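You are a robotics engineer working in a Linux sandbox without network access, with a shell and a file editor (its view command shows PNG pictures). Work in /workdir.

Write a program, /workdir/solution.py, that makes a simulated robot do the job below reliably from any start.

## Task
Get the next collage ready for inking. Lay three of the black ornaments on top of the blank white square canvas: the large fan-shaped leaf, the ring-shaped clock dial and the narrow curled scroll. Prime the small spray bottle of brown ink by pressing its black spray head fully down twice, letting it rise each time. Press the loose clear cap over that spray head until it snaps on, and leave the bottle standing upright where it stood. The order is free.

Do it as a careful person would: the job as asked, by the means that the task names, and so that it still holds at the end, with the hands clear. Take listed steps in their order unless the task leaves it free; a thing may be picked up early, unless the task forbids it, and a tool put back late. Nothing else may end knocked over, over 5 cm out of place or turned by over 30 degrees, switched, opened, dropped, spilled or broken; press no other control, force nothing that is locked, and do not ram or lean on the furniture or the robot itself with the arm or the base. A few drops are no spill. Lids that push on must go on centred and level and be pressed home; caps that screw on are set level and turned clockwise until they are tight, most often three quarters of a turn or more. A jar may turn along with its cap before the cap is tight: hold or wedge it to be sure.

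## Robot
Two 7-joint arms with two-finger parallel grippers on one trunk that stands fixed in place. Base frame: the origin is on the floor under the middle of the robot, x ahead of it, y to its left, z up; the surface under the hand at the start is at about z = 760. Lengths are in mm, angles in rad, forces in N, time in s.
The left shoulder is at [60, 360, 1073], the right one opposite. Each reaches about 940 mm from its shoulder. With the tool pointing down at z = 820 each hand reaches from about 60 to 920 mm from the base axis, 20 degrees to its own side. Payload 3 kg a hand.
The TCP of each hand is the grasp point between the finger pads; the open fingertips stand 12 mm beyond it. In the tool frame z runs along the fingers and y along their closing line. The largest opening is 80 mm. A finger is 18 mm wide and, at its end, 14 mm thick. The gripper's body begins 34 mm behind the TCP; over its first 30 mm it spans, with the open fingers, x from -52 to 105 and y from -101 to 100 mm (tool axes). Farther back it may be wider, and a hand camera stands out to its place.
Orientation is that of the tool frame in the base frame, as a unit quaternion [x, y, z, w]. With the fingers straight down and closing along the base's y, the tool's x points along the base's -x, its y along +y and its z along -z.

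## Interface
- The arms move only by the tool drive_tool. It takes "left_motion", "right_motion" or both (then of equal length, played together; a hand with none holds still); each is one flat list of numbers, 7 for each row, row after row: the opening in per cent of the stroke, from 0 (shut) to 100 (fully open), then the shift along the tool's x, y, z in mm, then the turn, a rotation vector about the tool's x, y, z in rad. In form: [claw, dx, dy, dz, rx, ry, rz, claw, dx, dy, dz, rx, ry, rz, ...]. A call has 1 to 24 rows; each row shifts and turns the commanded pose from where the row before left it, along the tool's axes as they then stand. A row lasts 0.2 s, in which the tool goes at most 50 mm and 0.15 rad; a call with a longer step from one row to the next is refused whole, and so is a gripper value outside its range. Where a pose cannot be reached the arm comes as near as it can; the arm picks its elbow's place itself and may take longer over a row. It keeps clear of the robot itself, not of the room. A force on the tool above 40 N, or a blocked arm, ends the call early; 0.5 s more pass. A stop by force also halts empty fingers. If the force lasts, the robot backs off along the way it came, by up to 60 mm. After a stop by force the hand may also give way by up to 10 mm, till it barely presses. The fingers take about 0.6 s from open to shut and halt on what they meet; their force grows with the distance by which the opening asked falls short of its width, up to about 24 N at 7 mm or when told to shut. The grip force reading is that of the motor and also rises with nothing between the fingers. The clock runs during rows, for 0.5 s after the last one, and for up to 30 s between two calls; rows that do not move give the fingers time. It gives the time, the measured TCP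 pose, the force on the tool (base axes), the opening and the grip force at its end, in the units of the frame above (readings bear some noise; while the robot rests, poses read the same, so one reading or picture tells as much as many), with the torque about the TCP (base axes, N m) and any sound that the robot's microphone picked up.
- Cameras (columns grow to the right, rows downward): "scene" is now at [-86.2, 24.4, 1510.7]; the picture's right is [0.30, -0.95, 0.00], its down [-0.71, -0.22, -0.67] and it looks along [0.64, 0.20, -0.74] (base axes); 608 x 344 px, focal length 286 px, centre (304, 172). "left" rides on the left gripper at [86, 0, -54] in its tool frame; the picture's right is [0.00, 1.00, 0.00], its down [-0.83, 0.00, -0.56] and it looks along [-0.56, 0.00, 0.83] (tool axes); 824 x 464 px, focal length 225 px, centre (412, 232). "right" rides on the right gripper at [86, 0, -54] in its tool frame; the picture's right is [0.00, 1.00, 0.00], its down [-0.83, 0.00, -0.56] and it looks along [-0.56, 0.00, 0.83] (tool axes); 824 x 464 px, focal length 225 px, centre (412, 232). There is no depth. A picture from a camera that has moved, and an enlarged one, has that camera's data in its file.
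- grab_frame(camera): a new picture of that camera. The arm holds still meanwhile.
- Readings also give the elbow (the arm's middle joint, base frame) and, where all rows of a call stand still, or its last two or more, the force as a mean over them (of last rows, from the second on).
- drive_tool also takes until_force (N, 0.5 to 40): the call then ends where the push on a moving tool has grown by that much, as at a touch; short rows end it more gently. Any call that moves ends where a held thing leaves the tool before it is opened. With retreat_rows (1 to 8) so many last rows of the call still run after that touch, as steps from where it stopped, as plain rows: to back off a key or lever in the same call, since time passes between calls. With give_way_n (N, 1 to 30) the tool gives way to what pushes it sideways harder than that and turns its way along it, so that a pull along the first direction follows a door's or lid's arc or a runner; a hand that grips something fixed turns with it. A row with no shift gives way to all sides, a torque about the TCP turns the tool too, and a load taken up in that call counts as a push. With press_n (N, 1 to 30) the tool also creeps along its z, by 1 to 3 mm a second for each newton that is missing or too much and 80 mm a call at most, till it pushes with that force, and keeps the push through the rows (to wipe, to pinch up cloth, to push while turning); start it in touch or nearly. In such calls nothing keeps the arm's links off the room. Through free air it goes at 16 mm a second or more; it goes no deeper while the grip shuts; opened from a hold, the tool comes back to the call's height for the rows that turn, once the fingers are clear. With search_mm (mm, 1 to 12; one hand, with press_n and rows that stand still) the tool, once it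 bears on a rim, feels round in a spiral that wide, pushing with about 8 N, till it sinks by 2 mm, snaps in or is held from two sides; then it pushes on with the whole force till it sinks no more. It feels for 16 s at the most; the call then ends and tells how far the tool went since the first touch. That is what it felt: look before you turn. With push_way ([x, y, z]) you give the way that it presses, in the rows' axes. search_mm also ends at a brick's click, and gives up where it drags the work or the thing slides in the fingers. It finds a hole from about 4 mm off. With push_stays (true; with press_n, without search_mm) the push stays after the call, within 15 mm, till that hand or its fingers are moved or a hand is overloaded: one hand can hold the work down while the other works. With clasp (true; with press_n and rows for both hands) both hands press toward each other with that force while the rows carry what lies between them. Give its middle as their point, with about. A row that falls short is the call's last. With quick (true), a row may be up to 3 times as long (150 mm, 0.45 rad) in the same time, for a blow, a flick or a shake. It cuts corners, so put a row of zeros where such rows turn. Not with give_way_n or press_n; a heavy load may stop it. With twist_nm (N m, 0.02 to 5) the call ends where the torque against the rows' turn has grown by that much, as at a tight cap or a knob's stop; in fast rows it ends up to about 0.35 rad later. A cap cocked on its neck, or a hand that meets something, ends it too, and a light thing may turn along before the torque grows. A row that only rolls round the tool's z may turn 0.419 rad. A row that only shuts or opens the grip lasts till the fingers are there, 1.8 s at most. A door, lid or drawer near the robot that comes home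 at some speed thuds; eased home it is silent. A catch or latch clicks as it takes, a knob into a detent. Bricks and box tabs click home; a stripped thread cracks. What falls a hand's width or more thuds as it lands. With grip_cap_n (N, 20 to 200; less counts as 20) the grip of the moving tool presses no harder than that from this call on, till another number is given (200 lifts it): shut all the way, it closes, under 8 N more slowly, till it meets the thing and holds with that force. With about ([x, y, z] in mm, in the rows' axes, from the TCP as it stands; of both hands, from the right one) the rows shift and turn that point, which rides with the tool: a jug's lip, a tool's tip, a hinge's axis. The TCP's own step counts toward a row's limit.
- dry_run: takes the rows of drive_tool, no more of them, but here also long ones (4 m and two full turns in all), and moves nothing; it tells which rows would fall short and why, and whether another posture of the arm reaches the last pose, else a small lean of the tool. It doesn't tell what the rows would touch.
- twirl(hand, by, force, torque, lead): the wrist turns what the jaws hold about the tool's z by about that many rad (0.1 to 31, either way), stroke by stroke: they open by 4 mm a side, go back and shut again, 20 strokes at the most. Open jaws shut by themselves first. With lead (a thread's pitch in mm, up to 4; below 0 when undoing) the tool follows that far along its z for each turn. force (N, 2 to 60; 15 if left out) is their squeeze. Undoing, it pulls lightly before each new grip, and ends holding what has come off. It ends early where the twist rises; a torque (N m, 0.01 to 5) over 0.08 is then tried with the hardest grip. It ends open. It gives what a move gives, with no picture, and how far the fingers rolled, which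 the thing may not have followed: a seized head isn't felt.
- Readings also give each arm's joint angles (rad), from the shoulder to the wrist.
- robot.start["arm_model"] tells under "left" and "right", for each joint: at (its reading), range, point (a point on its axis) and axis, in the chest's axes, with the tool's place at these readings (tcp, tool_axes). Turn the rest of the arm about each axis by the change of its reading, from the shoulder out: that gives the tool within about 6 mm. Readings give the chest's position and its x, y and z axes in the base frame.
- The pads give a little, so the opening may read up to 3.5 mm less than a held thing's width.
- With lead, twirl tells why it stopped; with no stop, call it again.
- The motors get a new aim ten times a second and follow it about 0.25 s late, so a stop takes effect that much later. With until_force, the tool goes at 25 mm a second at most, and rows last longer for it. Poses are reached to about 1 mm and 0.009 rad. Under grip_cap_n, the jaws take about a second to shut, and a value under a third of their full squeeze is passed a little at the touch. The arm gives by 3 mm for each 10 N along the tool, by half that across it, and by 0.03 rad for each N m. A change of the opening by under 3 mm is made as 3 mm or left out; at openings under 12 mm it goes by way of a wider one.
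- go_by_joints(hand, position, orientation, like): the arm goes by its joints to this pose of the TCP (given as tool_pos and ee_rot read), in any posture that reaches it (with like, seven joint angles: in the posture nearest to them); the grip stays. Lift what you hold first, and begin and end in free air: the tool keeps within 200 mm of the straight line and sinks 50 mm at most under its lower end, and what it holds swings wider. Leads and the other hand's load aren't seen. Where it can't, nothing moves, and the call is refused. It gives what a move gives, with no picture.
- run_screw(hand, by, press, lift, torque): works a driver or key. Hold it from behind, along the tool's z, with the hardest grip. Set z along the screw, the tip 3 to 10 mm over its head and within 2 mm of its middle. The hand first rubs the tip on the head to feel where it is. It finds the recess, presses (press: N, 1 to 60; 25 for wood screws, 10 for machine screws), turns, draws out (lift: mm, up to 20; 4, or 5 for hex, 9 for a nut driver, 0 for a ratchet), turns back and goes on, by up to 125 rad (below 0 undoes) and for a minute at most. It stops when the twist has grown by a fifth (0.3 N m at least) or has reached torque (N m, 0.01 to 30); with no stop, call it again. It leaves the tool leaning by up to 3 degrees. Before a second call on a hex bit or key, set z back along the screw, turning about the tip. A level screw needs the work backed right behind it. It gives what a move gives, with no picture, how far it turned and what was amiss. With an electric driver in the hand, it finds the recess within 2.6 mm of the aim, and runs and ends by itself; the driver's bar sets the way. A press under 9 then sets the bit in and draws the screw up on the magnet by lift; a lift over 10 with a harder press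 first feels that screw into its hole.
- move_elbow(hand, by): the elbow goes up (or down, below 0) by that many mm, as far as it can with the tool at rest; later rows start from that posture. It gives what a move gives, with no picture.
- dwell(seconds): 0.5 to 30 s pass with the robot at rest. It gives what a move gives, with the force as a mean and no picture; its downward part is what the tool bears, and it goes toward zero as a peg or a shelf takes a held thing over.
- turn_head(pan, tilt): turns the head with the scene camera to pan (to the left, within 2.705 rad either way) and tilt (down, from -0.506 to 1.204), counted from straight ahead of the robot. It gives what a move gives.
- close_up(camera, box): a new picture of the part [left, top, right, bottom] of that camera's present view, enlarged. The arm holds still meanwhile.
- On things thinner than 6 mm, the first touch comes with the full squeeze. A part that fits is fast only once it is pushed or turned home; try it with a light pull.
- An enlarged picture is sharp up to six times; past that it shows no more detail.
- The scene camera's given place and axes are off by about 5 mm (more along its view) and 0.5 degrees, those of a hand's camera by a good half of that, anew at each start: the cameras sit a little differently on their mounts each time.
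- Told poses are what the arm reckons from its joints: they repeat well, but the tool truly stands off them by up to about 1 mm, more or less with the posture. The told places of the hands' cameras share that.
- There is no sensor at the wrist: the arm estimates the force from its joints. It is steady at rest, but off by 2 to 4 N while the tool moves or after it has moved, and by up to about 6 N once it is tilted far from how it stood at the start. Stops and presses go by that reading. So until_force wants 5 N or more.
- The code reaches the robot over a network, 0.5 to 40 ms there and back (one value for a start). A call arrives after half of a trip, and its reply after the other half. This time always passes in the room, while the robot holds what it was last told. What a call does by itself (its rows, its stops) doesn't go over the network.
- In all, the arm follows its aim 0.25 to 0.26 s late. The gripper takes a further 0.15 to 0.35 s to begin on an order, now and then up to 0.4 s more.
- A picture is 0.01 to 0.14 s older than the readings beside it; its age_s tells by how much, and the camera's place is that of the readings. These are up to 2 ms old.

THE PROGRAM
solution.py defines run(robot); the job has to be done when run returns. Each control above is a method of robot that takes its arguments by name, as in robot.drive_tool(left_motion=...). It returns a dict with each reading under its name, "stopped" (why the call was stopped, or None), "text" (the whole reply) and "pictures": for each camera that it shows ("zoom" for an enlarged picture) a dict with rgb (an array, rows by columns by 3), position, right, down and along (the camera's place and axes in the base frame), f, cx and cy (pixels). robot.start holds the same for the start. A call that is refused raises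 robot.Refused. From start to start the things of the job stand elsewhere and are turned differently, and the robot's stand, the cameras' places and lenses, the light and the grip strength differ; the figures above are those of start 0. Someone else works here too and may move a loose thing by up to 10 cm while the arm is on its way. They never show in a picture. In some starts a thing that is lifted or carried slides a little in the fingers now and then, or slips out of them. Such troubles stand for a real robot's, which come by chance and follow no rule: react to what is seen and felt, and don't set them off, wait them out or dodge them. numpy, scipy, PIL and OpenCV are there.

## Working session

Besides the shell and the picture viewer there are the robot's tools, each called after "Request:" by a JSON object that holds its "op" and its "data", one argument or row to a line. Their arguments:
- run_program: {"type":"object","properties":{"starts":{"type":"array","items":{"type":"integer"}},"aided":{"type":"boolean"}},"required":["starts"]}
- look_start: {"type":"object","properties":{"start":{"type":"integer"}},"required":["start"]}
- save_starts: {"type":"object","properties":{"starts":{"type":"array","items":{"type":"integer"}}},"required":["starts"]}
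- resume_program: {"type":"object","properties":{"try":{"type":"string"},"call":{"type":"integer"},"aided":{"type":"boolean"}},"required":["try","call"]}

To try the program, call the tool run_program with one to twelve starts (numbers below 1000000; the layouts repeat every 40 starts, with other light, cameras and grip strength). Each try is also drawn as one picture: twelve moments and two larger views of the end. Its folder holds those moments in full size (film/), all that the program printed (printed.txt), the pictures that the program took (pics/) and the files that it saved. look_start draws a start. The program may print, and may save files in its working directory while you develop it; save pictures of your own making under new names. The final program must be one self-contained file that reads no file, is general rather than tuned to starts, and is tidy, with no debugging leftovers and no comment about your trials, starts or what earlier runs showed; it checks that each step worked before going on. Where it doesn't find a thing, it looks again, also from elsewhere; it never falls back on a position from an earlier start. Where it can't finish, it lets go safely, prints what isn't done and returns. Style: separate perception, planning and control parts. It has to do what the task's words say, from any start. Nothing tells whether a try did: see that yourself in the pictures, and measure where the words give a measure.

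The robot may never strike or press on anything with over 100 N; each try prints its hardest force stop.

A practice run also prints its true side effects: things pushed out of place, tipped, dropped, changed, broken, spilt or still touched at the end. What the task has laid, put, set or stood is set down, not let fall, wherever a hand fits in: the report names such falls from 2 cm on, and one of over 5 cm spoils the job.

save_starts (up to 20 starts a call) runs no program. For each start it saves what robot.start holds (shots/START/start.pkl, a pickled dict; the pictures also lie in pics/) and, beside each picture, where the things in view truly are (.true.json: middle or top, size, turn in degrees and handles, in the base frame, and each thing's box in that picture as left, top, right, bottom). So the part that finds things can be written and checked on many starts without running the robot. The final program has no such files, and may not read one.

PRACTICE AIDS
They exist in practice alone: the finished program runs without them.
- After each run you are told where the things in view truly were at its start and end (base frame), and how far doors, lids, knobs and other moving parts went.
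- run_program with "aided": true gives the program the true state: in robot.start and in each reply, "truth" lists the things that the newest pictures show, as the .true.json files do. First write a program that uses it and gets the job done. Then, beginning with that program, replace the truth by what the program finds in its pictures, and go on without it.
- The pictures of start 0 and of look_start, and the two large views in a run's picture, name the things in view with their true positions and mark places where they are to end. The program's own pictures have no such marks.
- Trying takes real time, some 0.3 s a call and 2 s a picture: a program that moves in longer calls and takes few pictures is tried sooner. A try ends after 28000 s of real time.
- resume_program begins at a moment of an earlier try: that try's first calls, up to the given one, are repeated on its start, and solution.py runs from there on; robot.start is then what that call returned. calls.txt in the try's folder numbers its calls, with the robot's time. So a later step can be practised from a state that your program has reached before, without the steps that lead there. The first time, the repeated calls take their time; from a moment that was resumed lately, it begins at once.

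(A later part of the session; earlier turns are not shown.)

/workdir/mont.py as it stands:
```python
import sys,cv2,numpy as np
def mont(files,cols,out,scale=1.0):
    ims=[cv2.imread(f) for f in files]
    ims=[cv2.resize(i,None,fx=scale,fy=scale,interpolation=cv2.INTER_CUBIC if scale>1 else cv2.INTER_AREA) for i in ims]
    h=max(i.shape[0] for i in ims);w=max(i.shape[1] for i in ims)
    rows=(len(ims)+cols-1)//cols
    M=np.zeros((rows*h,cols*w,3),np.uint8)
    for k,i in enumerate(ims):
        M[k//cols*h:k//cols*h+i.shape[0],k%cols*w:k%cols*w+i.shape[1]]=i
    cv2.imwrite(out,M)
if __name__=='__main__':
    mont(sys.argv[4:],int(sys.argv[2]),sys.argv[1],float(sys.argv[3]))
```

View /workdir/v/a.png

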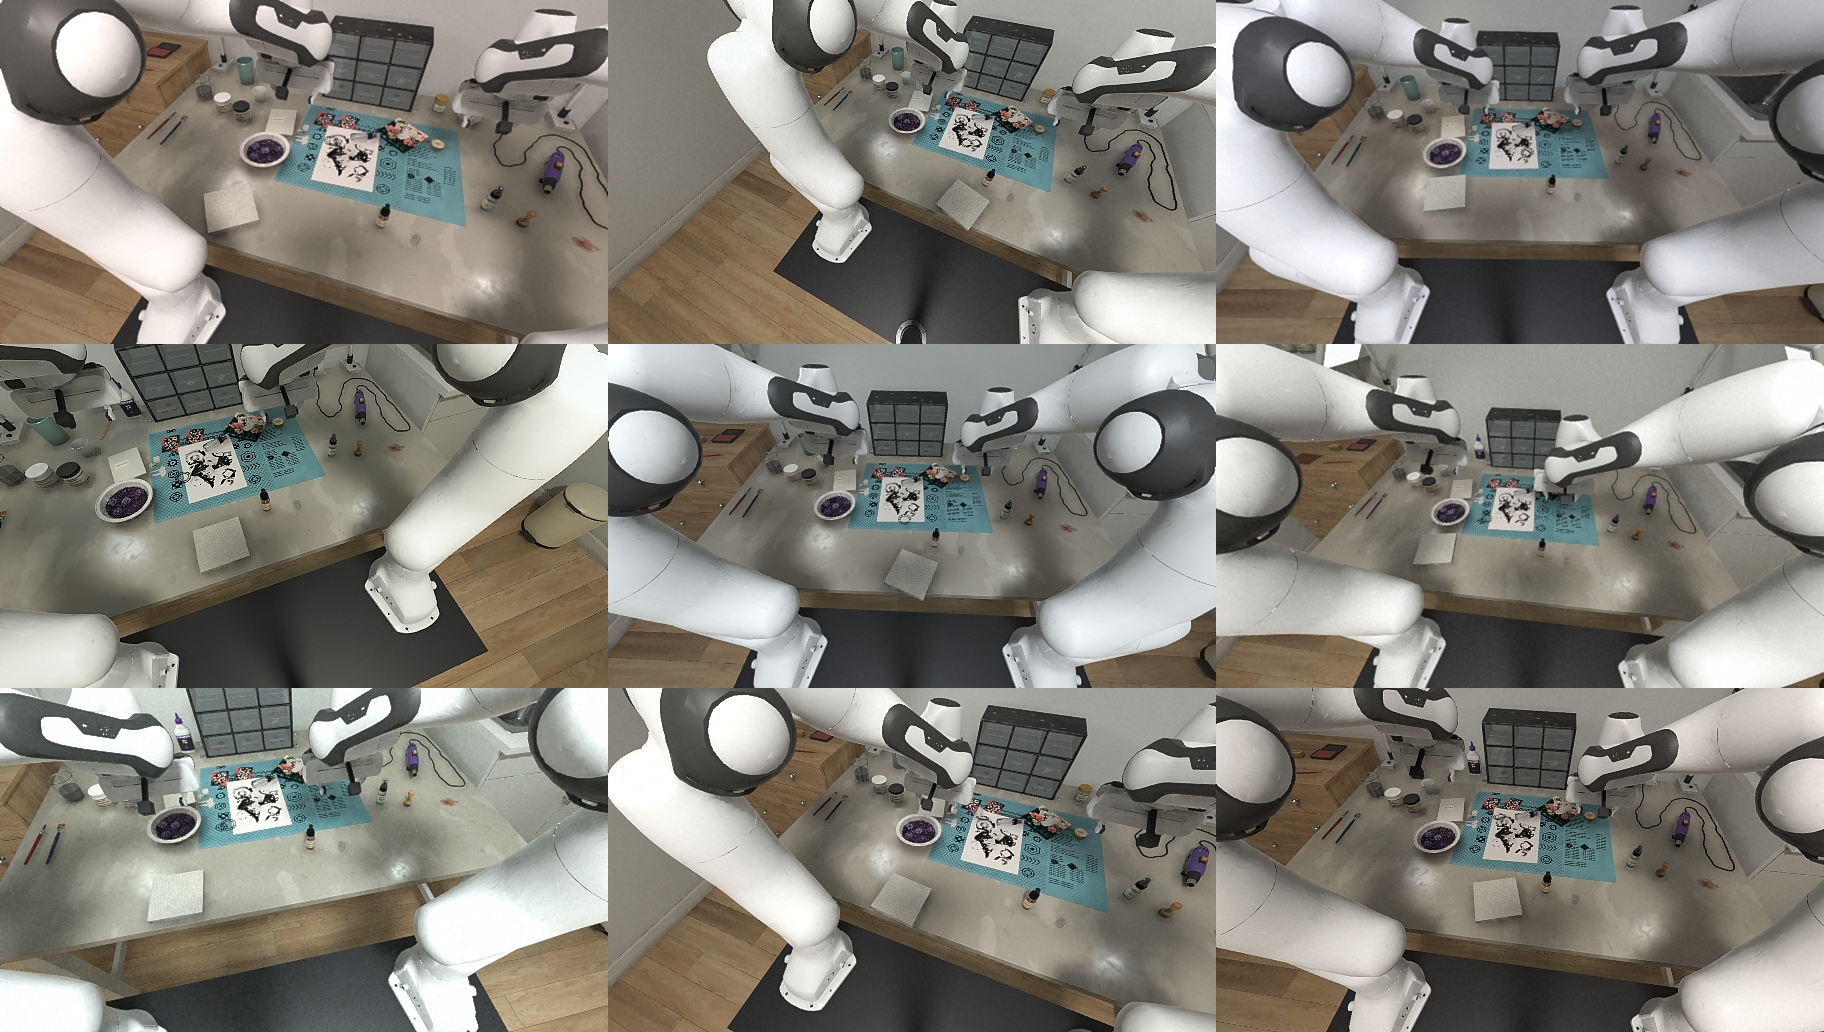

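View /workdir/v/b.png

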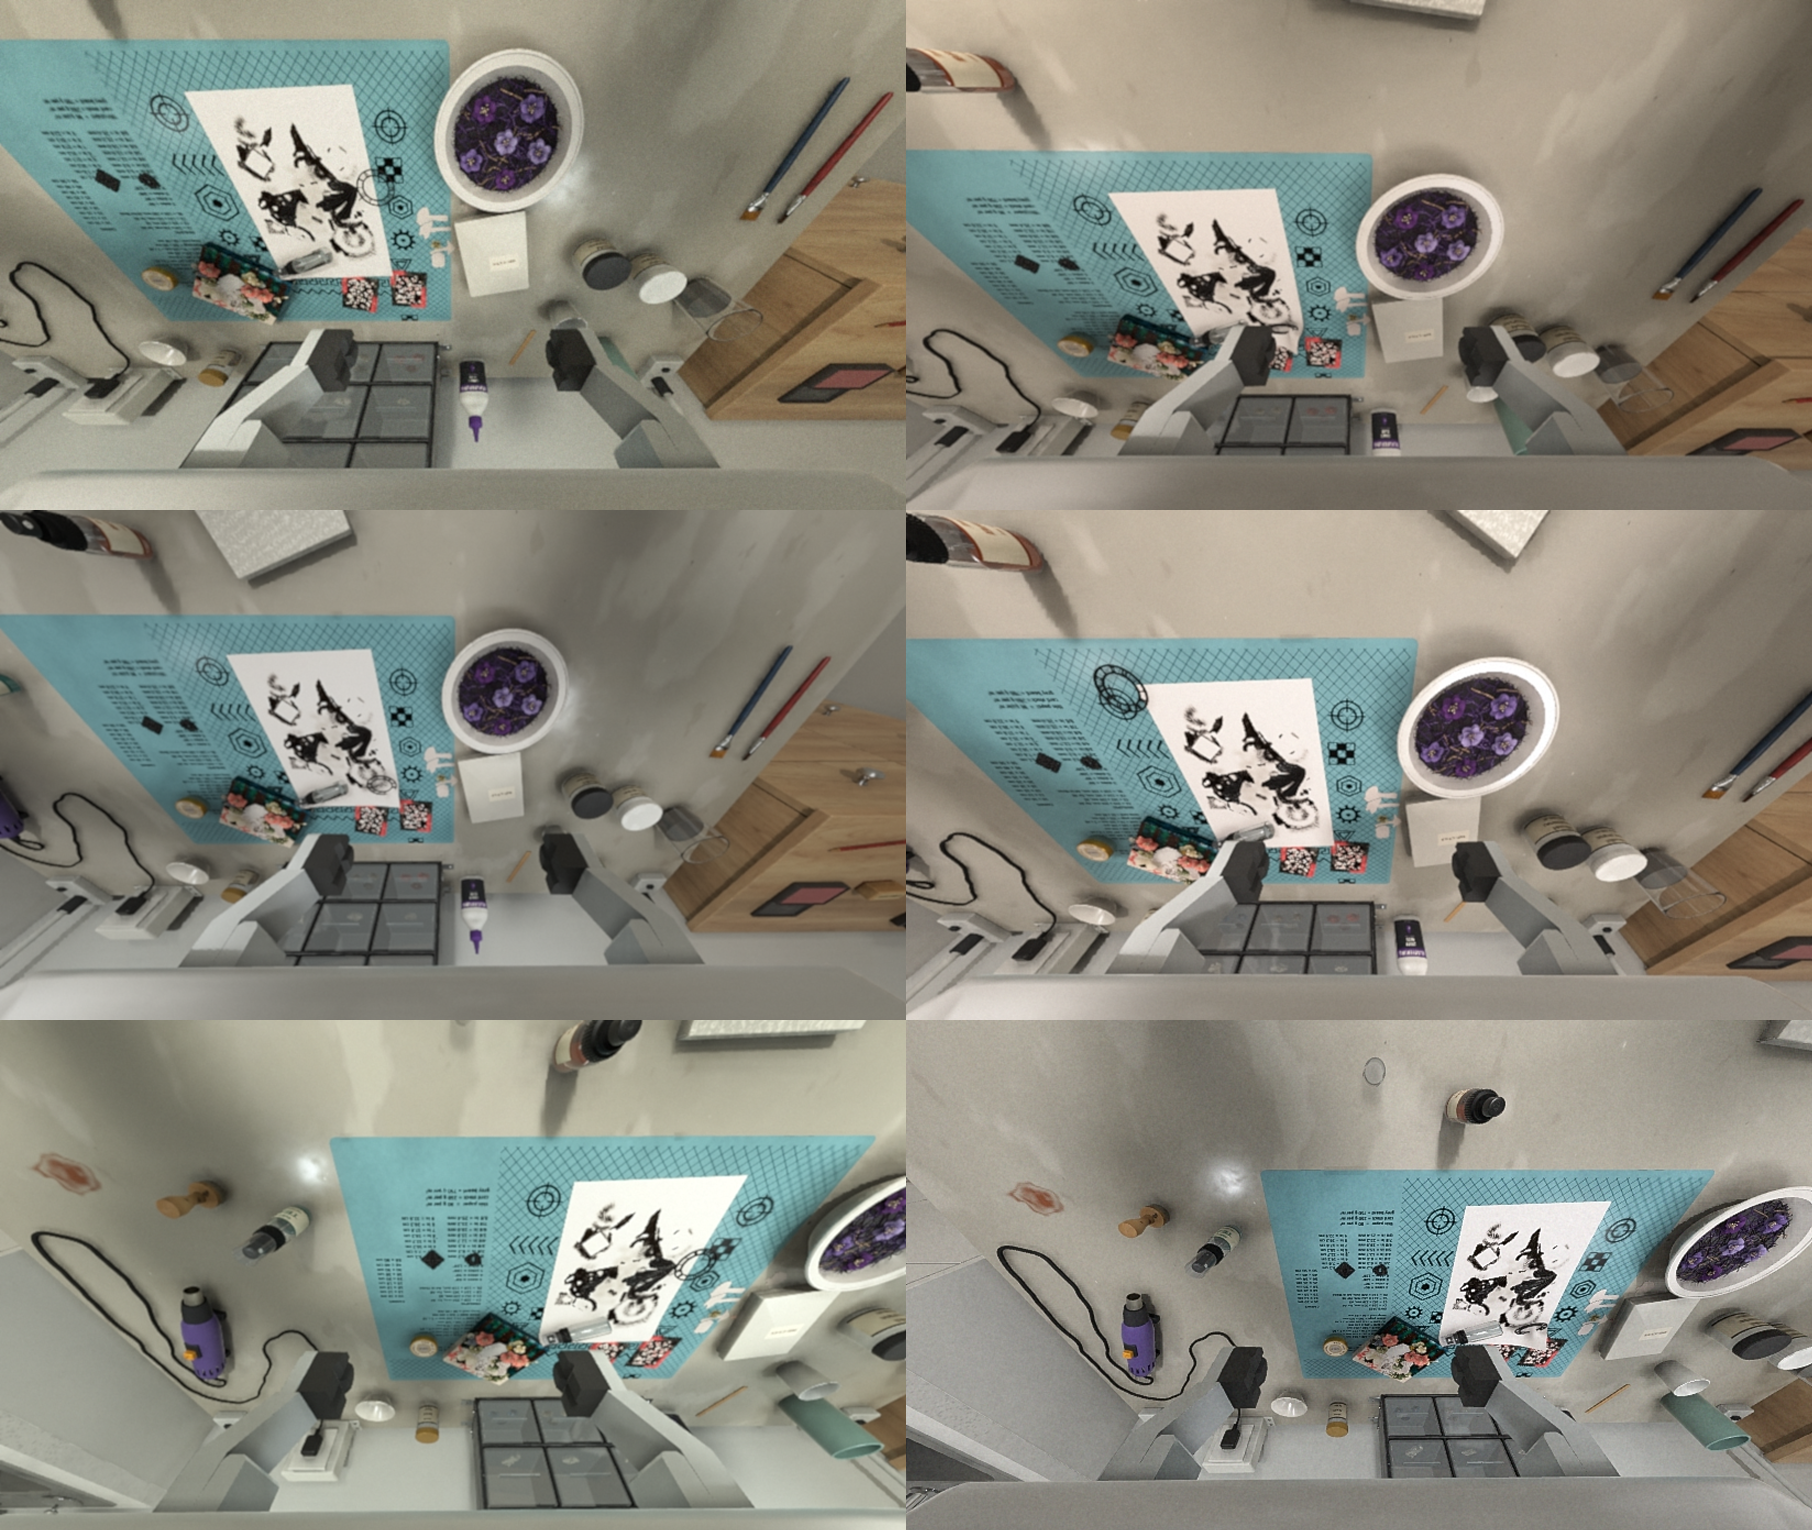

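```bash
cd /workdir && cat > base.py <<'E'
import numpy as np, cv2, pickle, time
from scipy.spatial.transform import Rotation as Rot

DOWN = np.array([[-1., 0, 0], [0, 1, 0], [0, 0, -1]])
def rz(a): return Rot.from_rotvec([0, 0, a]).as_matrix()
def ry(a): return Rot.from_rotvec([0, a, 0]).as_matrix()
def rx(a): return Rot.from_rotvec([a, 0, 0]).as_matrix()
CAM = np.array([86., 0, -54])

class Arm:
    def __init__(s, robot, side, st):
        s.robot, s.side, s.st = robot, side, st
        s.claw = 100
    @property
    def r(s): return s.st['r']
    @property
    def p(s): return np.array(s.r[s.side + '_tool_pos'], float)
    @property
    def R(s): return Rot.from_quat(s.r[s.side + '_ee_rot']).as_matrix()
    def rows(s, p, R, step=45., astep=0.13, claw=None, p0=None, R0=None):
        p0 = s.p if p0 is None else p0; R0 = s.R if R0 is None else R0
        rv = Rot.from_matrix(R0.T @ R).as_rotvec()
        n = max(1, int(np.ceil(max(np.linalg.norm(p - p0) / step, np.linalg.norm(rv) / astep))))
        out = []
        for i in range(n):
            Ri = R0 @ Rot.from_rotvec(rv * i / n).as_matrix()
            out.append([s.claw if claw is None else claw, *(Ri.T @ (p - p0) / n), *(rv / n)])
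        return out
    def drive(s, rows, **kw):
        for i in range(0, len(rows), 24):
            r = s.robot.drive_tool(**{s.side + '_motion': [float(v) for row in rows[i:i + 24] for v in row]}, **kw)
            s.st['r'] = r
            if r['stopped']: print('stopped', r['stopped']); break
        return r
    def go(s, p, R=None, step=45., claw=None, **kw):
        if claw is not None: s.claw = claw
        return s.drive(s.rows(np.array(p, float), s.R if R is None else R, step), **kw)

def proj(pic, P):
    d = np.asarray(P, float) - pic['position']
    z = d @ pic['along']
    return np.stack([pic['cx'] + pic['f'] * (d @ pic['right']) / z, pic['cy'] + pic['f'] * (d @ pic['down']) / z], -1)
E
cat base.py > solution.py; cat >> solution.py <<'E'

def run(robot):
    st = {'r': robot.start}
    L, R = Arm(robot, 'left', st), Arm(robot, 'right', st)
    log = {}
    def zoom(arm, name, P, half):
        r = robot.grab_frame(camera=arm.side); pic = r['pictures'][arm.side]
        log[name + '_full'] = pic
        u, v = proj(pic, P); d = np.linalg.norm(np.array(P) - pic['position'])
        h = half * pic['f'] / d
        r = robot.close_up(camera=arm.side, box=[int(u - h), int(v - h), int(u + h), int(v + h)])
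        log[name] = r['pictures']['zoom']
        print(name, r['text'], r['pictures']['zoom']['rgb'].shape, list(r['pictures']))
    def look(arm, name, P, dist, half, tilt=0.594, yaw=0):
        Rm = rz(yaw) @ ry(tilt) @ DOWN
        along = Rm @ np.array([-0.56, 0, 0.83])
        p = np.array(P) - dist * along - Rm @ CAM
        t = time.time()
        r = arm.go(p, Rm)
        print('want', p, 'got', arm.p, list(r['pictures']), time.time() - t)
        print(r['text'])
        zoom(arm, name, P, half)
    R.go([450, -330, 1000])
    look(L, 'leaf', [682, 122, 764], 220, 55)
    look(L, 'scroll', [700, 42, 764], 220, 45)
    look(L, 'dial', [662, 187, 764], 220, 45)
    look(L, 'canvas', [334, 102, 777], 300, 130)
    L.go([500, 350, 1050], DOWN)
    look(R, 'cap', [390, -170, 775], 220, 35)
    look(R, 'capside', [390, -170, 775], 200, 35, tilt=0)
    look(R, 'bottle', [420, -70, 830], 220, 70, tilt=0)
    look(R, 'bottletop', [420, -70, 860], 200, 35)
    pickle.dump(log, open('log.pkl', 'wb'))
E
```

```text
(no output)
```

Request:
{"op": "run_program", "data": {
  "starts": [4],
  "aided": true
}}

```text
start 4: the program ran to its end; ended at 17 s after 26 calls; force stops 0; side effects: none; picture: runs/003_start4/film.png
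truly, at the start (base frame, mm): acanthus leaf ornament middle [682.0, 122.0, 764.0], turned -90.0 degrees; blank canvas middle [334.0, 102.0, 768.0], turned 2.0 degrees; clock dial ornament middle [662.0, 187.0, 763.0], turned 10.0 degrees; scroll ornament middle [700.0, 42.0, 763.0], turned -90.0 degrees; brown ink mister spray head middle [420.0, -70.0, 859.0], slid to -0.0 (shut 0.0, open 5.0); brown ink mister pump collar middle [420.0, -70.0, 806.0], turned -90.0 degrees; teal ink mister spray head middle [580.0, -380.0, 859.0], slid to -0.0 (shut 0.0, open 5.0); teal ink mister clear overcap middle [580.0, -380.0, 856.0], turned -90.0 degrees; teal ink mister pump collar middle [580.0, -380.0, 806.0], turned -90.0 degrees; brown ink mister middle [420.0, -70.0, 797.0], turned -90.0 degrees; paper violet middle [616.0, 328.0, 789.0], turned -90.0 degrees; keyhole ornament middle [650.0, -150.0, 763.0], turned -90.0 degrees; filigree diamond ornament middle [650.0, -210.0, 762.0], turned -90.0 degrees; brown ink mister clear overcap middle [390.0, -170.0, 775.0], turned -90.0 degrees; paper violet middle [558.0, 342.0, 789.0], turned -90.0 degrees; paper violet middle [593.0, 371.0, 789.0], turned -90.0 degrees
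truly, at the end (base frame, mm): acanthus leaf ornament middle [682.0, 122.0, 764.0], turned -90.0 degrees; blank canvas middle [334.0, 102.0, 768.0], turned 2.0 degrees; clock dial ornament middle [662.0, 187.0, 763.0], turned 10.0 degrees; scroll ornament middle [700.0, 42.0, 763.0], turned -90.0 degrees; brown ink mister spray head middle [420.0, -70.0, 859.0], slid to -0.0 (shut 0.0, open 5.0); brown ink mister pump collar middle [420.0, -70.0, 806.0], turned -90.0 degrees; brown ink mister middle [420.0, -70.0, 797.0], turned -90.0 degrees; brown ink mister clear overcap middle [390.0, -170.0, 775.0], turned -90.0 degrees; paper violet middle [558.0, 342.0, 789.0], turned -90.0 degrees; paper violet middle [556.0, 398.0, 789.0], turned -90.0 degrees; paper violet middle [593.0, 371.0, 789.0], turned -90.0 degrees; paper violet middle [616.0, 328.0, 789.0], turned -90.0 degrees; trinket dish middle [593.0, 371.0, 782.0], turned -90.0 degrees; paper violet middle [604.0, 416.0, 789.0], turned -90.0 degrees; keyhole ornament middle [650.0, -150.0, 763.0], turned -90.0 degrees; pressed sisal pad middle [593.0, 371.0, 774.0], turned -90.0 degrees
truly, parts that move: brown ink mister spray head slides from 0 (shut) to 5 (open) mm: -0 at the start, -0 to -0 on the way, -0 at the end; teal ink mister spray head slides from 0 (shut) to 5 (open) mm: -0 at the start, -0 to -0 on the way, -0 at the end
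.3, 887.6]
right_ee_rot: [0.0, 1.0, -0.001, 0.0]
right_ft_force: [1.3, 1.4, 1.1]
right_ft_torque: [-0.13, 0.22, -0.12]
right_width: 79.9
right_gripper_force: 0.1
right_joint angles: [0.38, -0.194, 0.195, 2.857, 0.079, 0.475, 0.501]
right_elbow: [70.9, -337.8, 1399.0]
right joints allow a turn about the tool's z of: [2.269, -4.363]
chest position: [0.2, 0.0, 1073.0]
chest axes: [[1.0, -0.0001, -0.0003], [0.0001, 1.0, 0.0], [0.0003, 0.0, 1.0]]
head pan, tilt: [-0.34, 0.988]
capside 5.95 times; it has an f, cx and cy of its own (464, 824, 3) ['zoom']
want [382.8 -70.  958.6] got [382.2 -70.2 958.8] [] 0.6986217498779297
time_s: 15.6
left_tool_pos: [499.4, 350.1, 1050.0]
left_ee_rot: [0.003, 1.0, 0.001, 0.002]
left_ft_force: [2.4, 1.6, -1.7]
left_ft_torque: [-0.11, 0.3, -0.14]
left_width: 79.9
left_gripper_force: 0.1
left_joint angles: [0.0, -0.302, 0.023, 2.456, 0.005, 0.984, 0.012]
left_elbow: [45.0, 358.0, 1398.8]
right_tool_pos: [382.2, -70.2, 958.8]
right_ee_rot: [-0.001, 1.0, -0.002, -0.002]
right_ft_force: [1.4, -0.5, -0.8]
right_ft_torque: [0.07, 0.21, -0.02]
right_width: 79.9
right_gripper_force: 0.0
right_joint angles: [0.438, -0.173, 0.298, 2.58, 0.075, 0.733, 0.675]
right_elbow: [71.0, -327.9, 1398.0]
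right joints allow a turn about the tool's z of: [1.396, -4.363]
chest position: [-0.1, 0.1, 1073.0]
chest axes: [[1.0, 0.0001, 0.0], [-0.0001, 1.0, -0.0001], [0.0, 0.0001, 1.0]]
head pan, tilt: [-0.34, 0.988]
bottle 3.27 times; it has an f, cx and cy of its own (464, 824, 3) ['zoom']
want [461.13777307 -70.         967.36705094] got [461.3 -70.2 967.6] [] 0.8778049945831299
time_s: 17.1
left_tool_pos: [499.2, 349.8, 1050.2]
left_ee_rot: [0.003, 1.0, 0.001, 0.002]
left_ft_force: [2.4, 0.4, -0.6]
left_ft_torque: [0.01, 0.2, -0.02]
left_width: 79.9
left_gripper_force: 0.0
left_joint angles: [0.0, -0.302, 0.023, 2.456, 0.005, 0.984, 0.012]
left_elbow: [45.0, 358.0, 1398.8]
right_tool_pos: [461.3, -70.2, 967.6]
right_ee_rot: [0.0, 0.957, 0.002, -0.292]
right_ft_force: [2.1, -0.9, -0.8]
right_ft_torque: [-0.06, 0.29, -0.17]
right_width: 79.9
right_gripper_force: 0.0
right_joint angles: [0.342, 0.272, 0.185, 1.967, 0.244, 1.429, 0.435]
right_elbow: [209.0, -291.0, 1355.0]
right joints allow a turn about the tool's z of: [1.571, -4.189]
chest position: [-0.4, -0.1, 1073.0]
chest axes: [[1.0, 0.0, 0.0002], [0.0, 1.0, 0.0001], [-0.0002, -0.0001, 1.0]]
head pan, tilt: [-0.34, 0.988]
bottletop 5.87 times; it has an f, cx and cy of its own (464, 824, 3) ['zoom']
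```

```bash
cd /workdir && ls runs/003_start4 runs/003_start4/pics; cat runs/003_start4/calls.txt | cut -c1-150; grep -E "^want|times" runs/003_start4/printed.txt; cat runs/003_start4/pics/*zoom.json | head -c 600; python3 mont.py v/a.png 2 1.1 $(ls runs/003_start4/pics/*zoom.png | head -4);  python3 mont.py v/b.png 2 1.1 $(ls runs/003_start4/pics/*zoom.png | tail -4)
```

```text
runs/003_start4:
calls.txt
film
film.png
log.pkl
pics
printed.txt
solution.py

runs/003_start4/pics:
000_left.json
000_left.png
000_right.json
000_right.png
000_scene.json
000_scene.png
003_left.json
003_left.png
004_zoom.json
004_zoom.png
006_left.json
006_left.png
007_zoom.json
007_zoom.png
010_left.json
010_left.png
011_zoom.json
011_zoom.png
013_left.json
013_left.png
014_zoom.json
014_zoom.png
018_right.json
018_right.png
019_zoom.json
019_zoom.png
021_right.json
021_right.png
022_zoom.json
022_zoom.png
024_right.json
024_right.png
025_zoom.json
025_zoom.png
028_right.json
028_right.png
029_zoom.json
029_zoom.png
1 1.3 s drive_tool
2 3.6 s drive_tool
3 3.6 s grab_frame
4 3.7 s close_up
5 4.4 s drive_tool
6 4.4 s grab_frame
7 4.4 s close_up
8 5.4 s drive_tool
9 5.4 s grab_frame
10 5.4 s close_up
11 8.4 s drive_tool
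12 8.4 s grab_frame
13 8.4 s close_up
14 11.1 s drive_tool
15 12.7 s drive_tool
16 12.7 s grab_frame
17 12.8 s close_up
18 14.3 s drive_tool
19 14.3 s grab_frame
20 14.3 s close_up
21 15.6 s drive_tool
22 15.6 s grab_frame
23 15.6 s close_up
24 17.1 s drive_tool
25 17.1 s grab_frame
26 17.2 s close_up
want [723.14693023 122.         891.39203324] got [713.7 137.1 905.9] [] 1.3195176124572754
leaf 4.38 times; it has an f, cx and cy of its own (464, 824, 3) ['zoom']
want [741.14693023  42.         891.39203324] got [714.  135.9 906. ] [] 0.466261625289917
scroll 5.80 times; it has an f, cx and cy of its own (464, 824, 3) ['zoom']
want [703.14693023 187.         891.39203324] got [703.2 186.4 891.7] [] 0.5400075912475586
dial 5.10 times; it has an f, cx and cy of its own (464, 824, 3) ['zoom']
want [375.18355889 102.         984.49196244] got [375.1 102.6 982.5] [] 1.62355637550354
canvas 2.36 times; it has an f, cx and cy of its own (464, 824, 3) ['zoom']
want [ 431.14693023 -170.          902.39203324] got [ 431.2 -169.   902. ] [] 1.036674976348877
cap 6.44 times; it has an f, cx and cy of its own (464, 824, 3) ['zoom']
want [ 364. -170.  887.] got [ 364.2 -171.3  887.6] [] 0.8467583656311035
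capside 5.95 times; it has an f, cx and cy of its own (464, 824, 3) ['zoom']
want [382.8 -70.  958.6] got [382.2 -70.2 958.8] [] 0.6986217498779297
bottle 3.27 times; it has an f, cx and cy of its own (464, 824, 3) ['zoom']
want [461.13777307 -70.         967.36705094] got [461.3 -70.2 967.6] [] 0.8778049945831299
bottletop 5.87 times; it has an f, cx and cy of its own (464, 824, 3) ['zoom']
{"position": [667.9, 136.4, 996.4], "right": [-0.0027, 1.0, 0.0044], "down": [0.9986, 0.0024, 0.0531], "along": [0.0531, 0.0045, -0.9986], "f": 984.9, "cx": 479.8, "cy": 227.6, "age_s": 0.027}{"position": [668.0, 135.0, 996.6], "right": [-0.0028, 1.0, 0.0049], "down": [0.9986, 0.0025, 0.0535], "along": [0.0535, 0.005, -0.9986], "f": 1305.0, "cx": 939.8, "cy": 127.6, "age_s": 0.044}{"position": [662.1, 187.0, 984.8], "right": [0.0012, 1.0, -0.0068], "down": [1.0, -0.0013, -0.0002], "along": [-0.0002, -0.0068, -1.0], "f": 1147.3, "cx": 406.9, "cy": 234.5, "age_s": 0.043}{"position": [333.7, 102.
```

View /workdir/v/a.png

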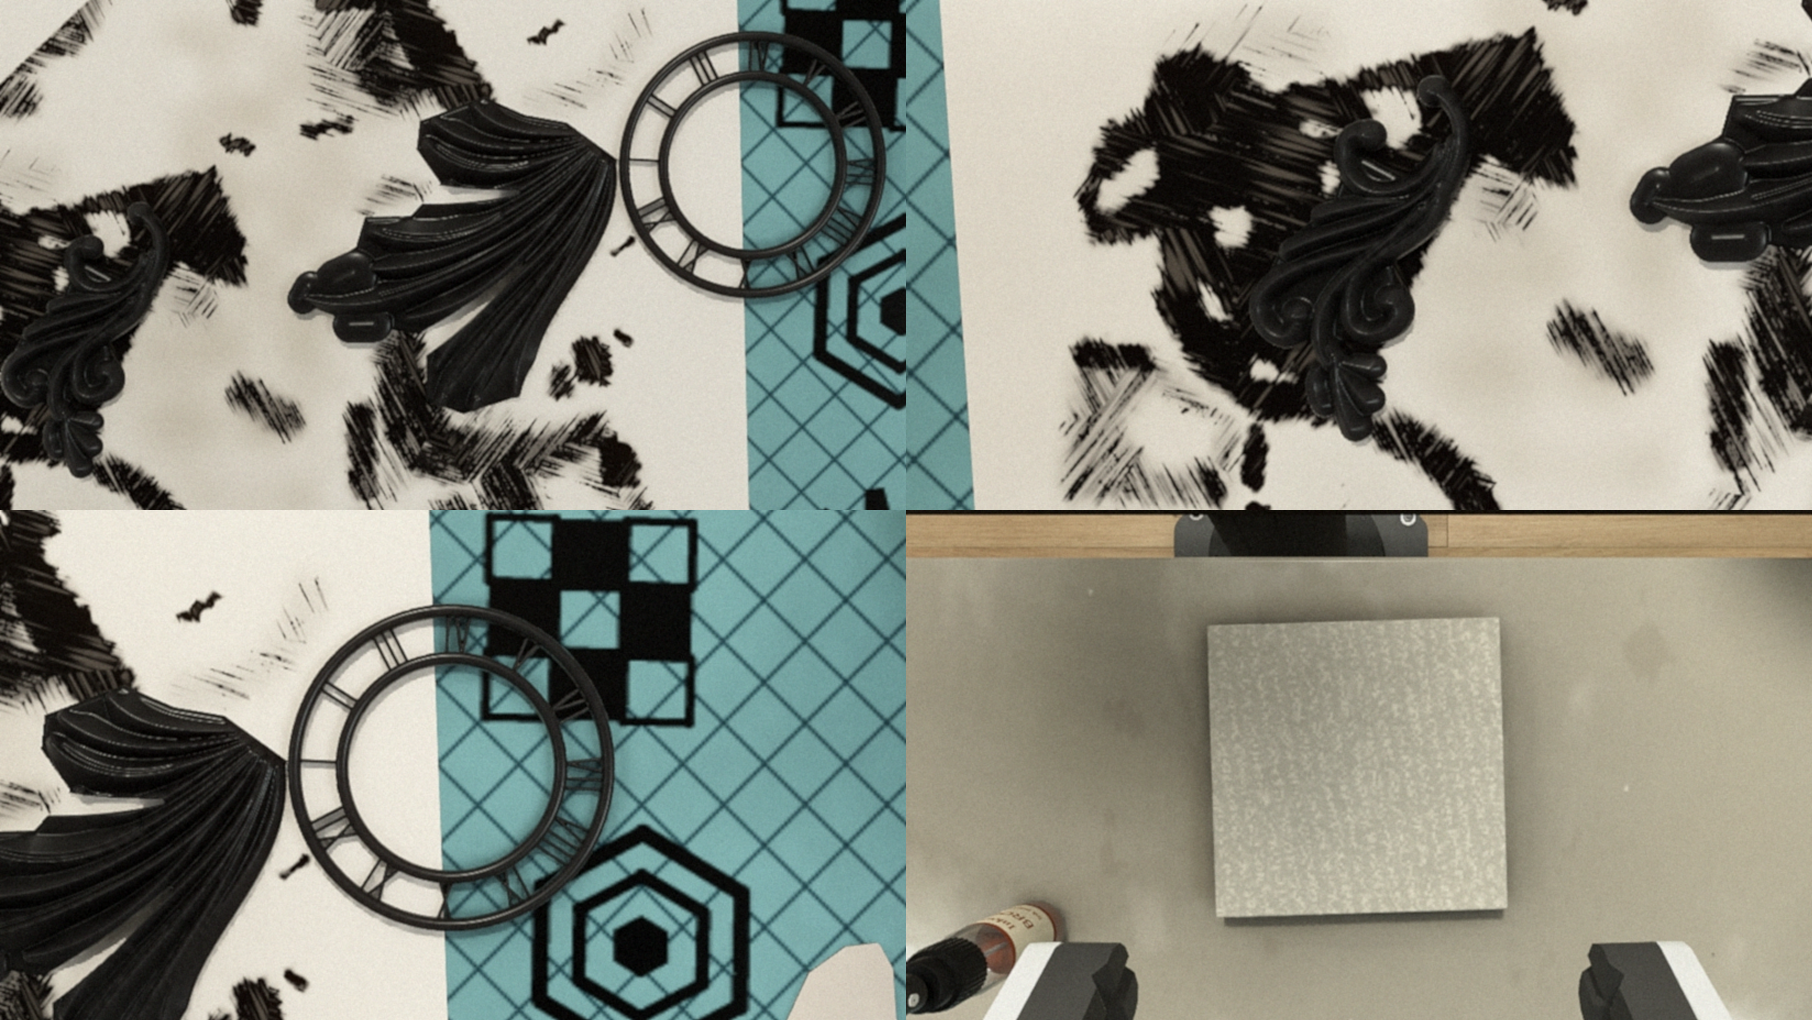

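View /workdir/v/b.png

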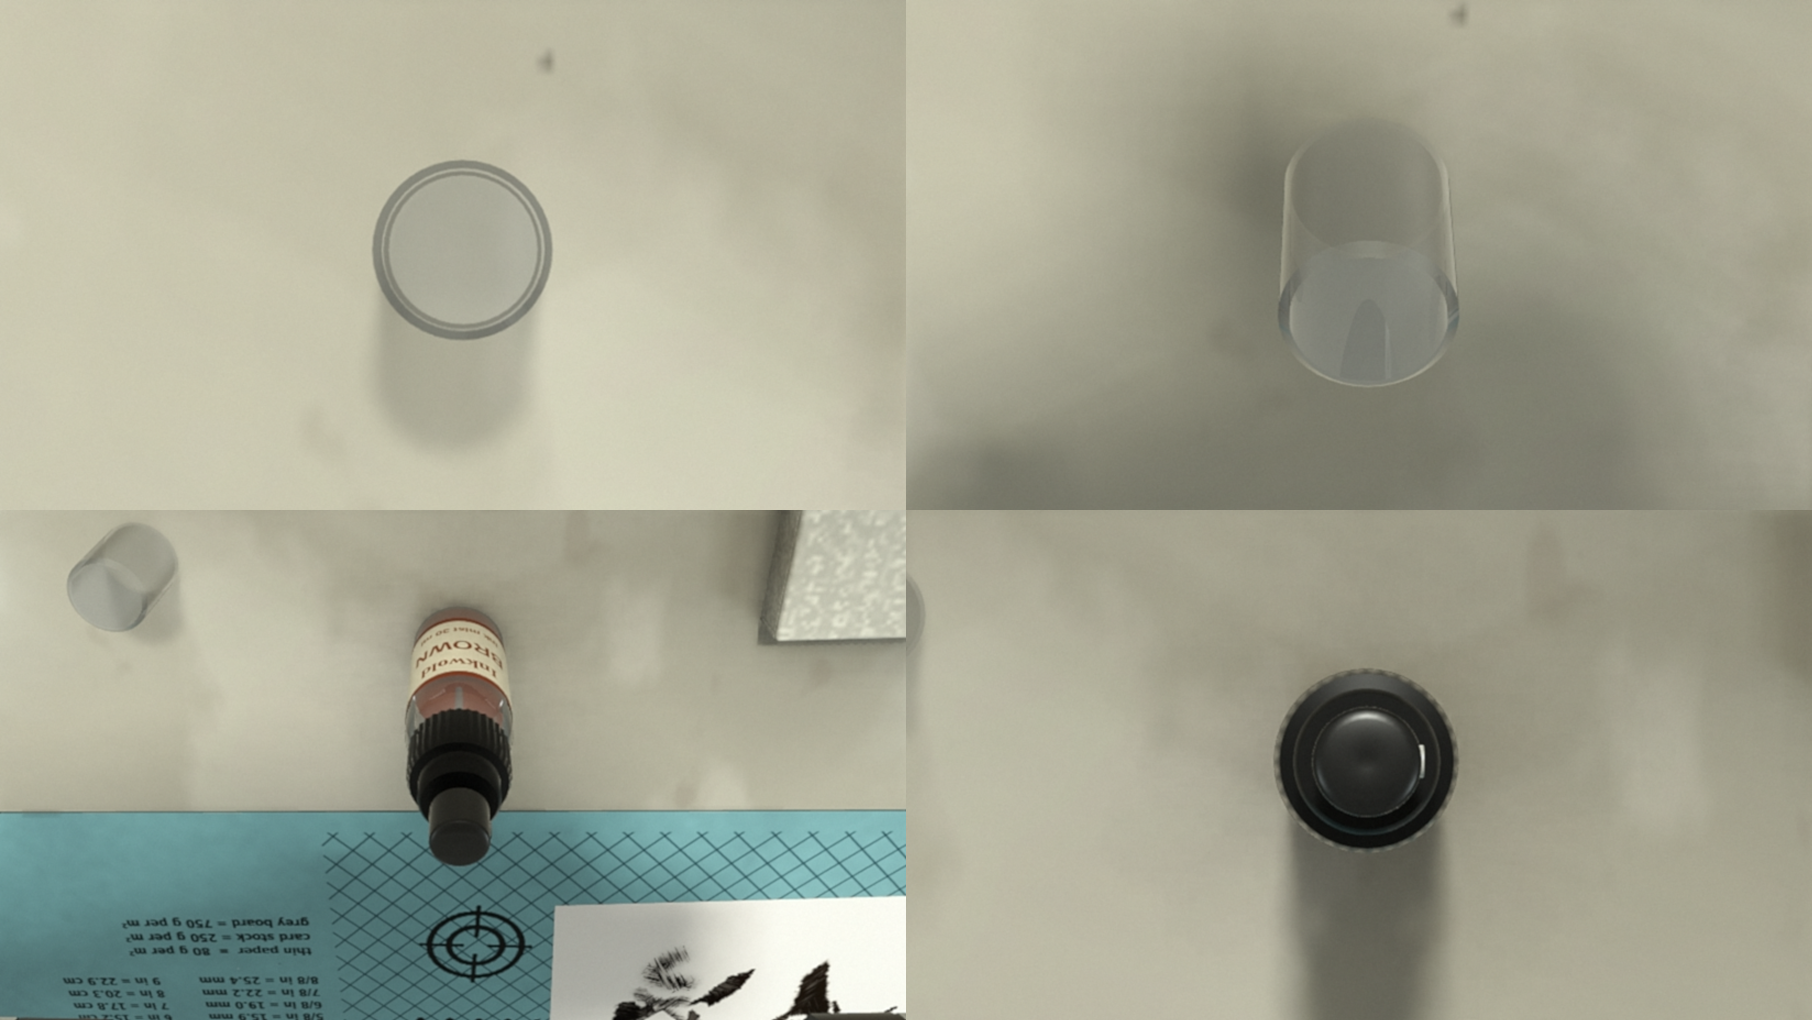

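```bash
cd /workdir && sed -n 1,50p runs/003_start4/printed.txt; cat base.py > solution.py; cat >> solution.py <<'E'

def run(robot):
    st = {'r': robot.start}
    L, R = Arm(robot, 'left', st), Arm(robot, 'right', st)
    log = {}
    print(robot.start['truth'] if len(str(robot.start['truth']))<300 else str(robot.start['truth'])[:300])
    tr = robot.start['truth']
    things = tr if isinstance(tr, list) else tr['things']
    dial = [t for t in things if 'dial' in t['name']][0]['centre']
    def zoom(arm, name, P, half):
        r = robot.grab_frame(camera=arm.side); pic = r['pictures'][arm.side]
        log[name + '_full'] = pic
        u, v = proj(pic, P); d = np.linalg.norm(np.array(P) - pic['position'])
        h = half * pic['f'] / d
        r = robot.close_up(camera=arm.side, box=[int(u - h), max(0,int(v - h)), int(u + h), int(v + h)])
        log[name] = r['pictures']['zoom']
    R.go([450, -330, 1000])
    P = np.array(dial)
    L.go(P + [-20, 0, 150], DOWN); zoom(L, 'a', P, 60)
    L.go(P + [-130, 0, 80], DOWN); zoom(L, 'b', P, 60)
    L.go(P + [-130, 0, 150], DOWN)
    L.go(P + [-30, 120, 120], rz(-1.3) @ DOWN); zoom(L, 'c', P, 60)
    L.go([500, 150, 1000], DOWN)
    R.go([500, -150, 1040], rz(np.pi/2) @ ry(-0.9) @ DOWN); zoom(R, 'd', L.p + [0,0,40], 130)
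    L.go([500, 150, 1000], rz(-np.pi/2) @ DOWN); zoom(R, 'e', L.p+ [0,0,40], 130)
    L.go(L.p, claw=0); L.go(L.p); zoom(R, 'f', L.p+ [0,0,40], 130); zoom(R, 'g', L.p, 40)
    log['Lp'] = L.p; log['LR'] = L.R
    pickle.dump(log, open('log.pkl', 'wb'))
E
```

```text
want [723.14693023 122.         891.39203324] got [713.7 137.1 905.9] [] 1.3195176124572754
time_s: 3.6
left_tool_pos: [713.7, 137.1, 905.9]
left_ee_rot: [-0.002, 0.963, 0.002, -0.269]
left_ft_force: [2.4, -0.3, -1.3]
left_ft_torque: [0.26, 0.31, -0.18]
left_width: 79.9
left_gripper_force: 0.1
left_joint angles: [0.251, 1.206, 0.093, 0.534, 0.073, 1.925, 0.318]
left_elbow: [372.1, 272.1, 1109.0]
left hand out of reach, approached as far as the arm can: row 7 (row 7: the arm is stretched; short by 23.0 mm and 0.052 rad)
right_tool_pos: [450.0, -330.2, 999.9]
right_ee_rot: [0.0, 1.0, 0.0, 0.0]
right_ft_force: [1.0, 0.5, 0.7]
right_ft_torque: [-0.04, 0.23, -0.12]
right_width: 79.9
right_gripper_force: 0.1
right_joint angles: [0.147, -0.38, -0.072, 2.667, -0.035, 0.853, 0.105]
right_elbow: [20.0, -371.8, 1397.0]
left joints allow a turn about the tool's z of: [4.014, -1.745]
chest position: [-0.2, 0.0, 1073.0]
chest axes: [[1.0, 0.0, 0.0001], [0.0, 1.0, 0.0], [-0.0001, 0.0, 1.0]]
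head pan, tilt: [-0.34, 0.988]
leaf 4.38 times; it has an f, cx and cy of its own (464, 824, 3) ['zoom']
want [741.14693023  42.         891.39203324] got [714.  135.9 906. ] [] 0.466261625289917
time_s: 4.4
left_tool_pos: [714.0, 135.9, 906.0]
left_ee_rot: [-0.002, 0.963, 0.002, -0.269]
left_ft_force: [2.8, 0.8, -1.9]
left_ft_torque: [0.08, 0.29, -0.09]
left_width: 79.9
left_gripper_force: 0.1
left_joint angles: [0.251, 1.223, 0.103, 0.501, 0.063, 1.939, 0.323]
left_elbow: [372.9, 270.9, 1103.0]
left hand out of reach, approached as far as the arm can: row 1 (row 1: the arm is stretched; short by 32.0 mm and 0.017 rad)
right_tool_pos: [450.2, -330.1, 999.9]
right_ee_rot: [0.0, 1.0, 0.0, 0.0]
right_ft_force: [1.2, 0.1, 0.5]
right_ft_torque: [0.01, 0.24, -0.1]
right_width: 79.9
right_gripper_force: 0.1
right_joint angles: [0.147, -0.38, -0.072, 2.667, -0.035, 0.853, 0.105]
right_elbow: [20.0, -371.8, 1397.0]
left joints allow a turn about the tool's z of: [4.014, -1.745]
chest position: [-0.1, 0.0, 1073.0]
chest axes: [[1.0, 0.0, 0.0], [0.0, 1.0, 0.0], [0.0, 0.0, 1.0]]
head pan, tilt: [-0.34, 0.988]
scroll 5.80 times; it has an f, cx and cy of its own (464, 824, 3) ['zoom']
want [703.14693023 187.         891.39203324] got [703.2 186.4 891.7] [] 0.5400075912475586
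time_s: 5.4
```

Request:
{"op": "run_program", "data": {
  "starts": [11,12],
  "aided": true
}}

```text
start 11: the program ran to its end; ended at 20 s after 24 calls; force stops 0; side effects: none; picture: runs/004_start11/film.png
truly, at the start (base frame, mm): acanthus leaf ornament middle [682.0, 22.0, 764.0], turned -90.0 degrees; blank canvas middle [295.0, 219.0, 768.0], turned -96.0 degrees; clock dial ornament middle [780.0, 51.0, 775.0], turned -67.0 degrees; scroll ornament middle [700.0, -58.0, 763.0], turned -90.0 degrees; brown ink mister spray head middle [420.0, -170.0, 859.0], slid to -0.0 (shut 0.0, open 5.0); brown ink mister pump collar middle [420.0, -170.0, 806.0], turned -90.0 degrees; paper violet middle [558.0, 242.0, 789.0], turned -90.0 degrees; paper violet middle [616.0, 228.0, 789.0], turned -90.0 degrees; paper violet middle [593.0, 271.0, 789.0], turned -90.0 degrees; paper violet middle [556.0, 298.0, 789.0], turned -90.0 degrees; trinket dish middle [593.0, 271.0, 782.0], turned -90.0 degrees; pressed sisal pad middle [593.0, 271.0, 774.0], turned -90.0 degrees; paper violet middle [639.0, 276.0, 789.0], turned -90.0 degrees; paper violet middle [604.0, 316.0, 789.0], turned -90.0 degrees; teal ink mister spray head middle [580.0, -480.0, 859.0], slid to -0.0 (shut 0.0, open 5.0); teal ink mister clear overcap middle [580.0, -480.0, 856.0], turned -90.0 degrees
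truly, at the end (base frame, mm): acanthus leaf ornament middle [682.0, 22.0, 764.0], turned -90.0 degrees; blank canvas middle [295.0, 219.0, 768.0], turned -96.0 degrees; clock dial ornament middle [780.0, 51.0, 775.0], turned -67.0 degrees; scroll ornament middle [700.0, -58.0, 763.0], turned -90.0 degrees; brown ink mister spray head middle [420.0, -170.0, 859.0], slid to -0.0 (shut 0.0, open 5.0); brown ink mister pump collar middle [420.0, -170.0, 806.0], turned -90.0 degrees; paper violet middle [558.0, 242.0, 789.0], turned -90.0 degrees; paper violet middle [616.0, 228.0, 789.0], turned -90.0 degrees; paper violet middle [593.0, 271.0, 789.0], turned -90.0 degrees; brown ink mister middle [420.0, -170.0, 797.0], turned -90.0 degrees; paper violet middle [556.0, 298.0, 789.0], turned -90.0 degrees; trinket dish middle [593.0, 271.0, 782.0], turned -90.0 degrees; pressed sisal pad middle [593.0, 271.0, 774.0], turned -90.0 degrees; paper violet middle [639.0, 276.0, 789.0], turned -90.0 degrees; paper violet middle [604.0, 316.0, 789.0], turned -90.0 degrees; brown ink mister clear overcap middle [390.0, -270.0, 775.0], turned -90.0 degrees
truly, parts that move: brown ink mister spray head slides from 0 (shut) to 5 (open) mm: -0 at the start, -0 to -0 on the way, -0 at the end; teal ink mister spray head slides from 0 (shut) to 5 (open) mm: -0 at the start, -0 to -0 on the way, -0 at the end
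[{'name': 'acanthus leaf ornament', 'centre': [682.0, 22.0, 764.0], 'size': [71.0, 69.0, 5.0], 'yaw': -90.0, 'tilt': 0, 'foot_top_z': [761.0, 766.0]}, {'name': 'blank canvas', 'centre': [295.0, 219.0, 768.0], 'size': [150.0, 150.0, 17.0], 'yaw': -96.0, 'tilt': 0, 'foot_top_z': [760.0, 777.0]}, {'nam

start 12: the program ran to its end; ended at 23 s after 24 calls; force stops 0; side effects: none; picture: runs/004_start12/film.png
truly, at the start (base frame, mm): acanthus leaf ornament middle [681.0, 172.0, 764.0], turned -90.0 degrees; blank canvas middle [359.0, 140.0, 768.0], turned 107.0 degrees; clock dial ornament middle [776.0, 208.0, 768.0], turned -37.0 degrees; scroll ornament middle [700.0, 92.0, 763.0], turned -90.0 degrees; brown ink mister spray head middle [420.0, -20.0, 859.0], slid to -0.0 (shut 0.0, open 5.0); brown ink mister pump collar middle [420.0, -20.0, 806.0], turned -90.0 degrees; teal ink mister spray head middle [580.0, -330.0, 859.0], slid to -0.0 (shut 0.0, open 5.0); teal ink mister clear overcap middle [580.0, -330.0, 856.0], turned -90.0 degrees; filigree diamond ornament middle [650.0, -160.0, 762.0], turned -90.0 degrees; teal ink mister pump collar middle [580.0, -330.0, 806.0], turned -90.0 degrees; keyhole ornament middle [650.0, -100.0, 763.0], turned -90.0 degrees; teal ink mister middle [580.0, -330.0, 797.0], turned -90.0 degrees; brown ink mister middle [420.0, -20.0, 797.0], turned -90.0 degrees; paper violet middle [558.0, 392.0, 789.0], turned -90.0 degrees; paper blossom middle [800.0, -75.0, 783.0], turned -90.0 degrees; paper violet middle [615.0, 378.0, 789.0], turned -90.0 degrees
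truly, at the end (base frame, mm): acanthus leaf ornament middle [681.0, 172.0, 764.0], turned -90.0 degrees; blank canvas middle [359.0, 140.0, 768.0], turned 107.0 degrees; clock dial ornament middle [776.0, 208.0, 768.0], turned -37.0 degrees; scroll ornament middle [700.0, 92.0, 763.0], turned -90.0 degrees; brown ink mister spray head middle [420.0, -20.0, 859.0], slid to -0.0 (shut 0.0, open 5.0); brown ink mister pump collar middle [420.0, -20.0, 806.0], turned -90.0 degrees; brown ink mister middle [420.0, -20.0, 797.0], turned -90.0 degrees; teal ink mister pump collar middle [580.0, -330.0, 806.0], turned -90.0 degrees; brown ink mister clear overcap middle [390.0, -120.0, 775.0], turned -90.0 degrees; paint-stained paper sheet middle [684.0, 130.0, 762.0], its own corners [[532.0, 230.0, 761.0], [540.0, 20.0, 761.0], [828.0, 36.0, 778.0], [826.0, 240.0, 778.0]], 100% lying open; filigree diamond ornament middle [650.0, -160.0, 762.0], turned -90.0 degrees; teal ink mister middle [580.0, -330.0, 797.0], turned -90.0 degrees; keyhole ornament middle [650.0, -100.0, 763.0], turned -90.0 degrees; paper violet middle [558.0, 392.0, 789.0], turned -90.0 degrees; paper violet middle [615.0, 378.0, 789.0], turned -90.0 degrees; silicone craft mat middle [725.0, 40.0, 760.0], turned -90.0 degrees
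truly, parts that move: brown ink mister spray head slides from 0 (shut) to 5 (open) mm: -0 at the start, -0 to -0 on the way, -0 at the end; teal ink mister spray head slides from 0 (shut) to 5 (open) mm: -0 at the start, -0 to -0 on the way, -0 at the end
[{'name': 'acanthus leaf ornament', 'centre': [681.0, 172.0, 764.0], 'size': [71.0, 69.0, 5.0], 'yaw': -90.0, 'tilt': 0, 'foot_top_z': [761.0, 766.0]}, {'name': 'blank canvas', 'centre': [359.0, 140.0, 768.0], 'size': [150.0, 150.0, 17.0], 'yaw': 107.0, 'tilt': 0, 'foot_top_z': [760.0, 777.0]}, {'na
```

```bash
cd /workdir && python3 mont.py v/a.png 2 1.0 $(ls runs/004_start11/pics/*zoom.png | head -3) $(ls runs/004_start12/pics/*zoom.png | head -3);  python3 mont.py v/b.png 2 1.1 $(ls runs/004_start11/pics/*zoom.png | tail -4)
```

```text
(no output)
```

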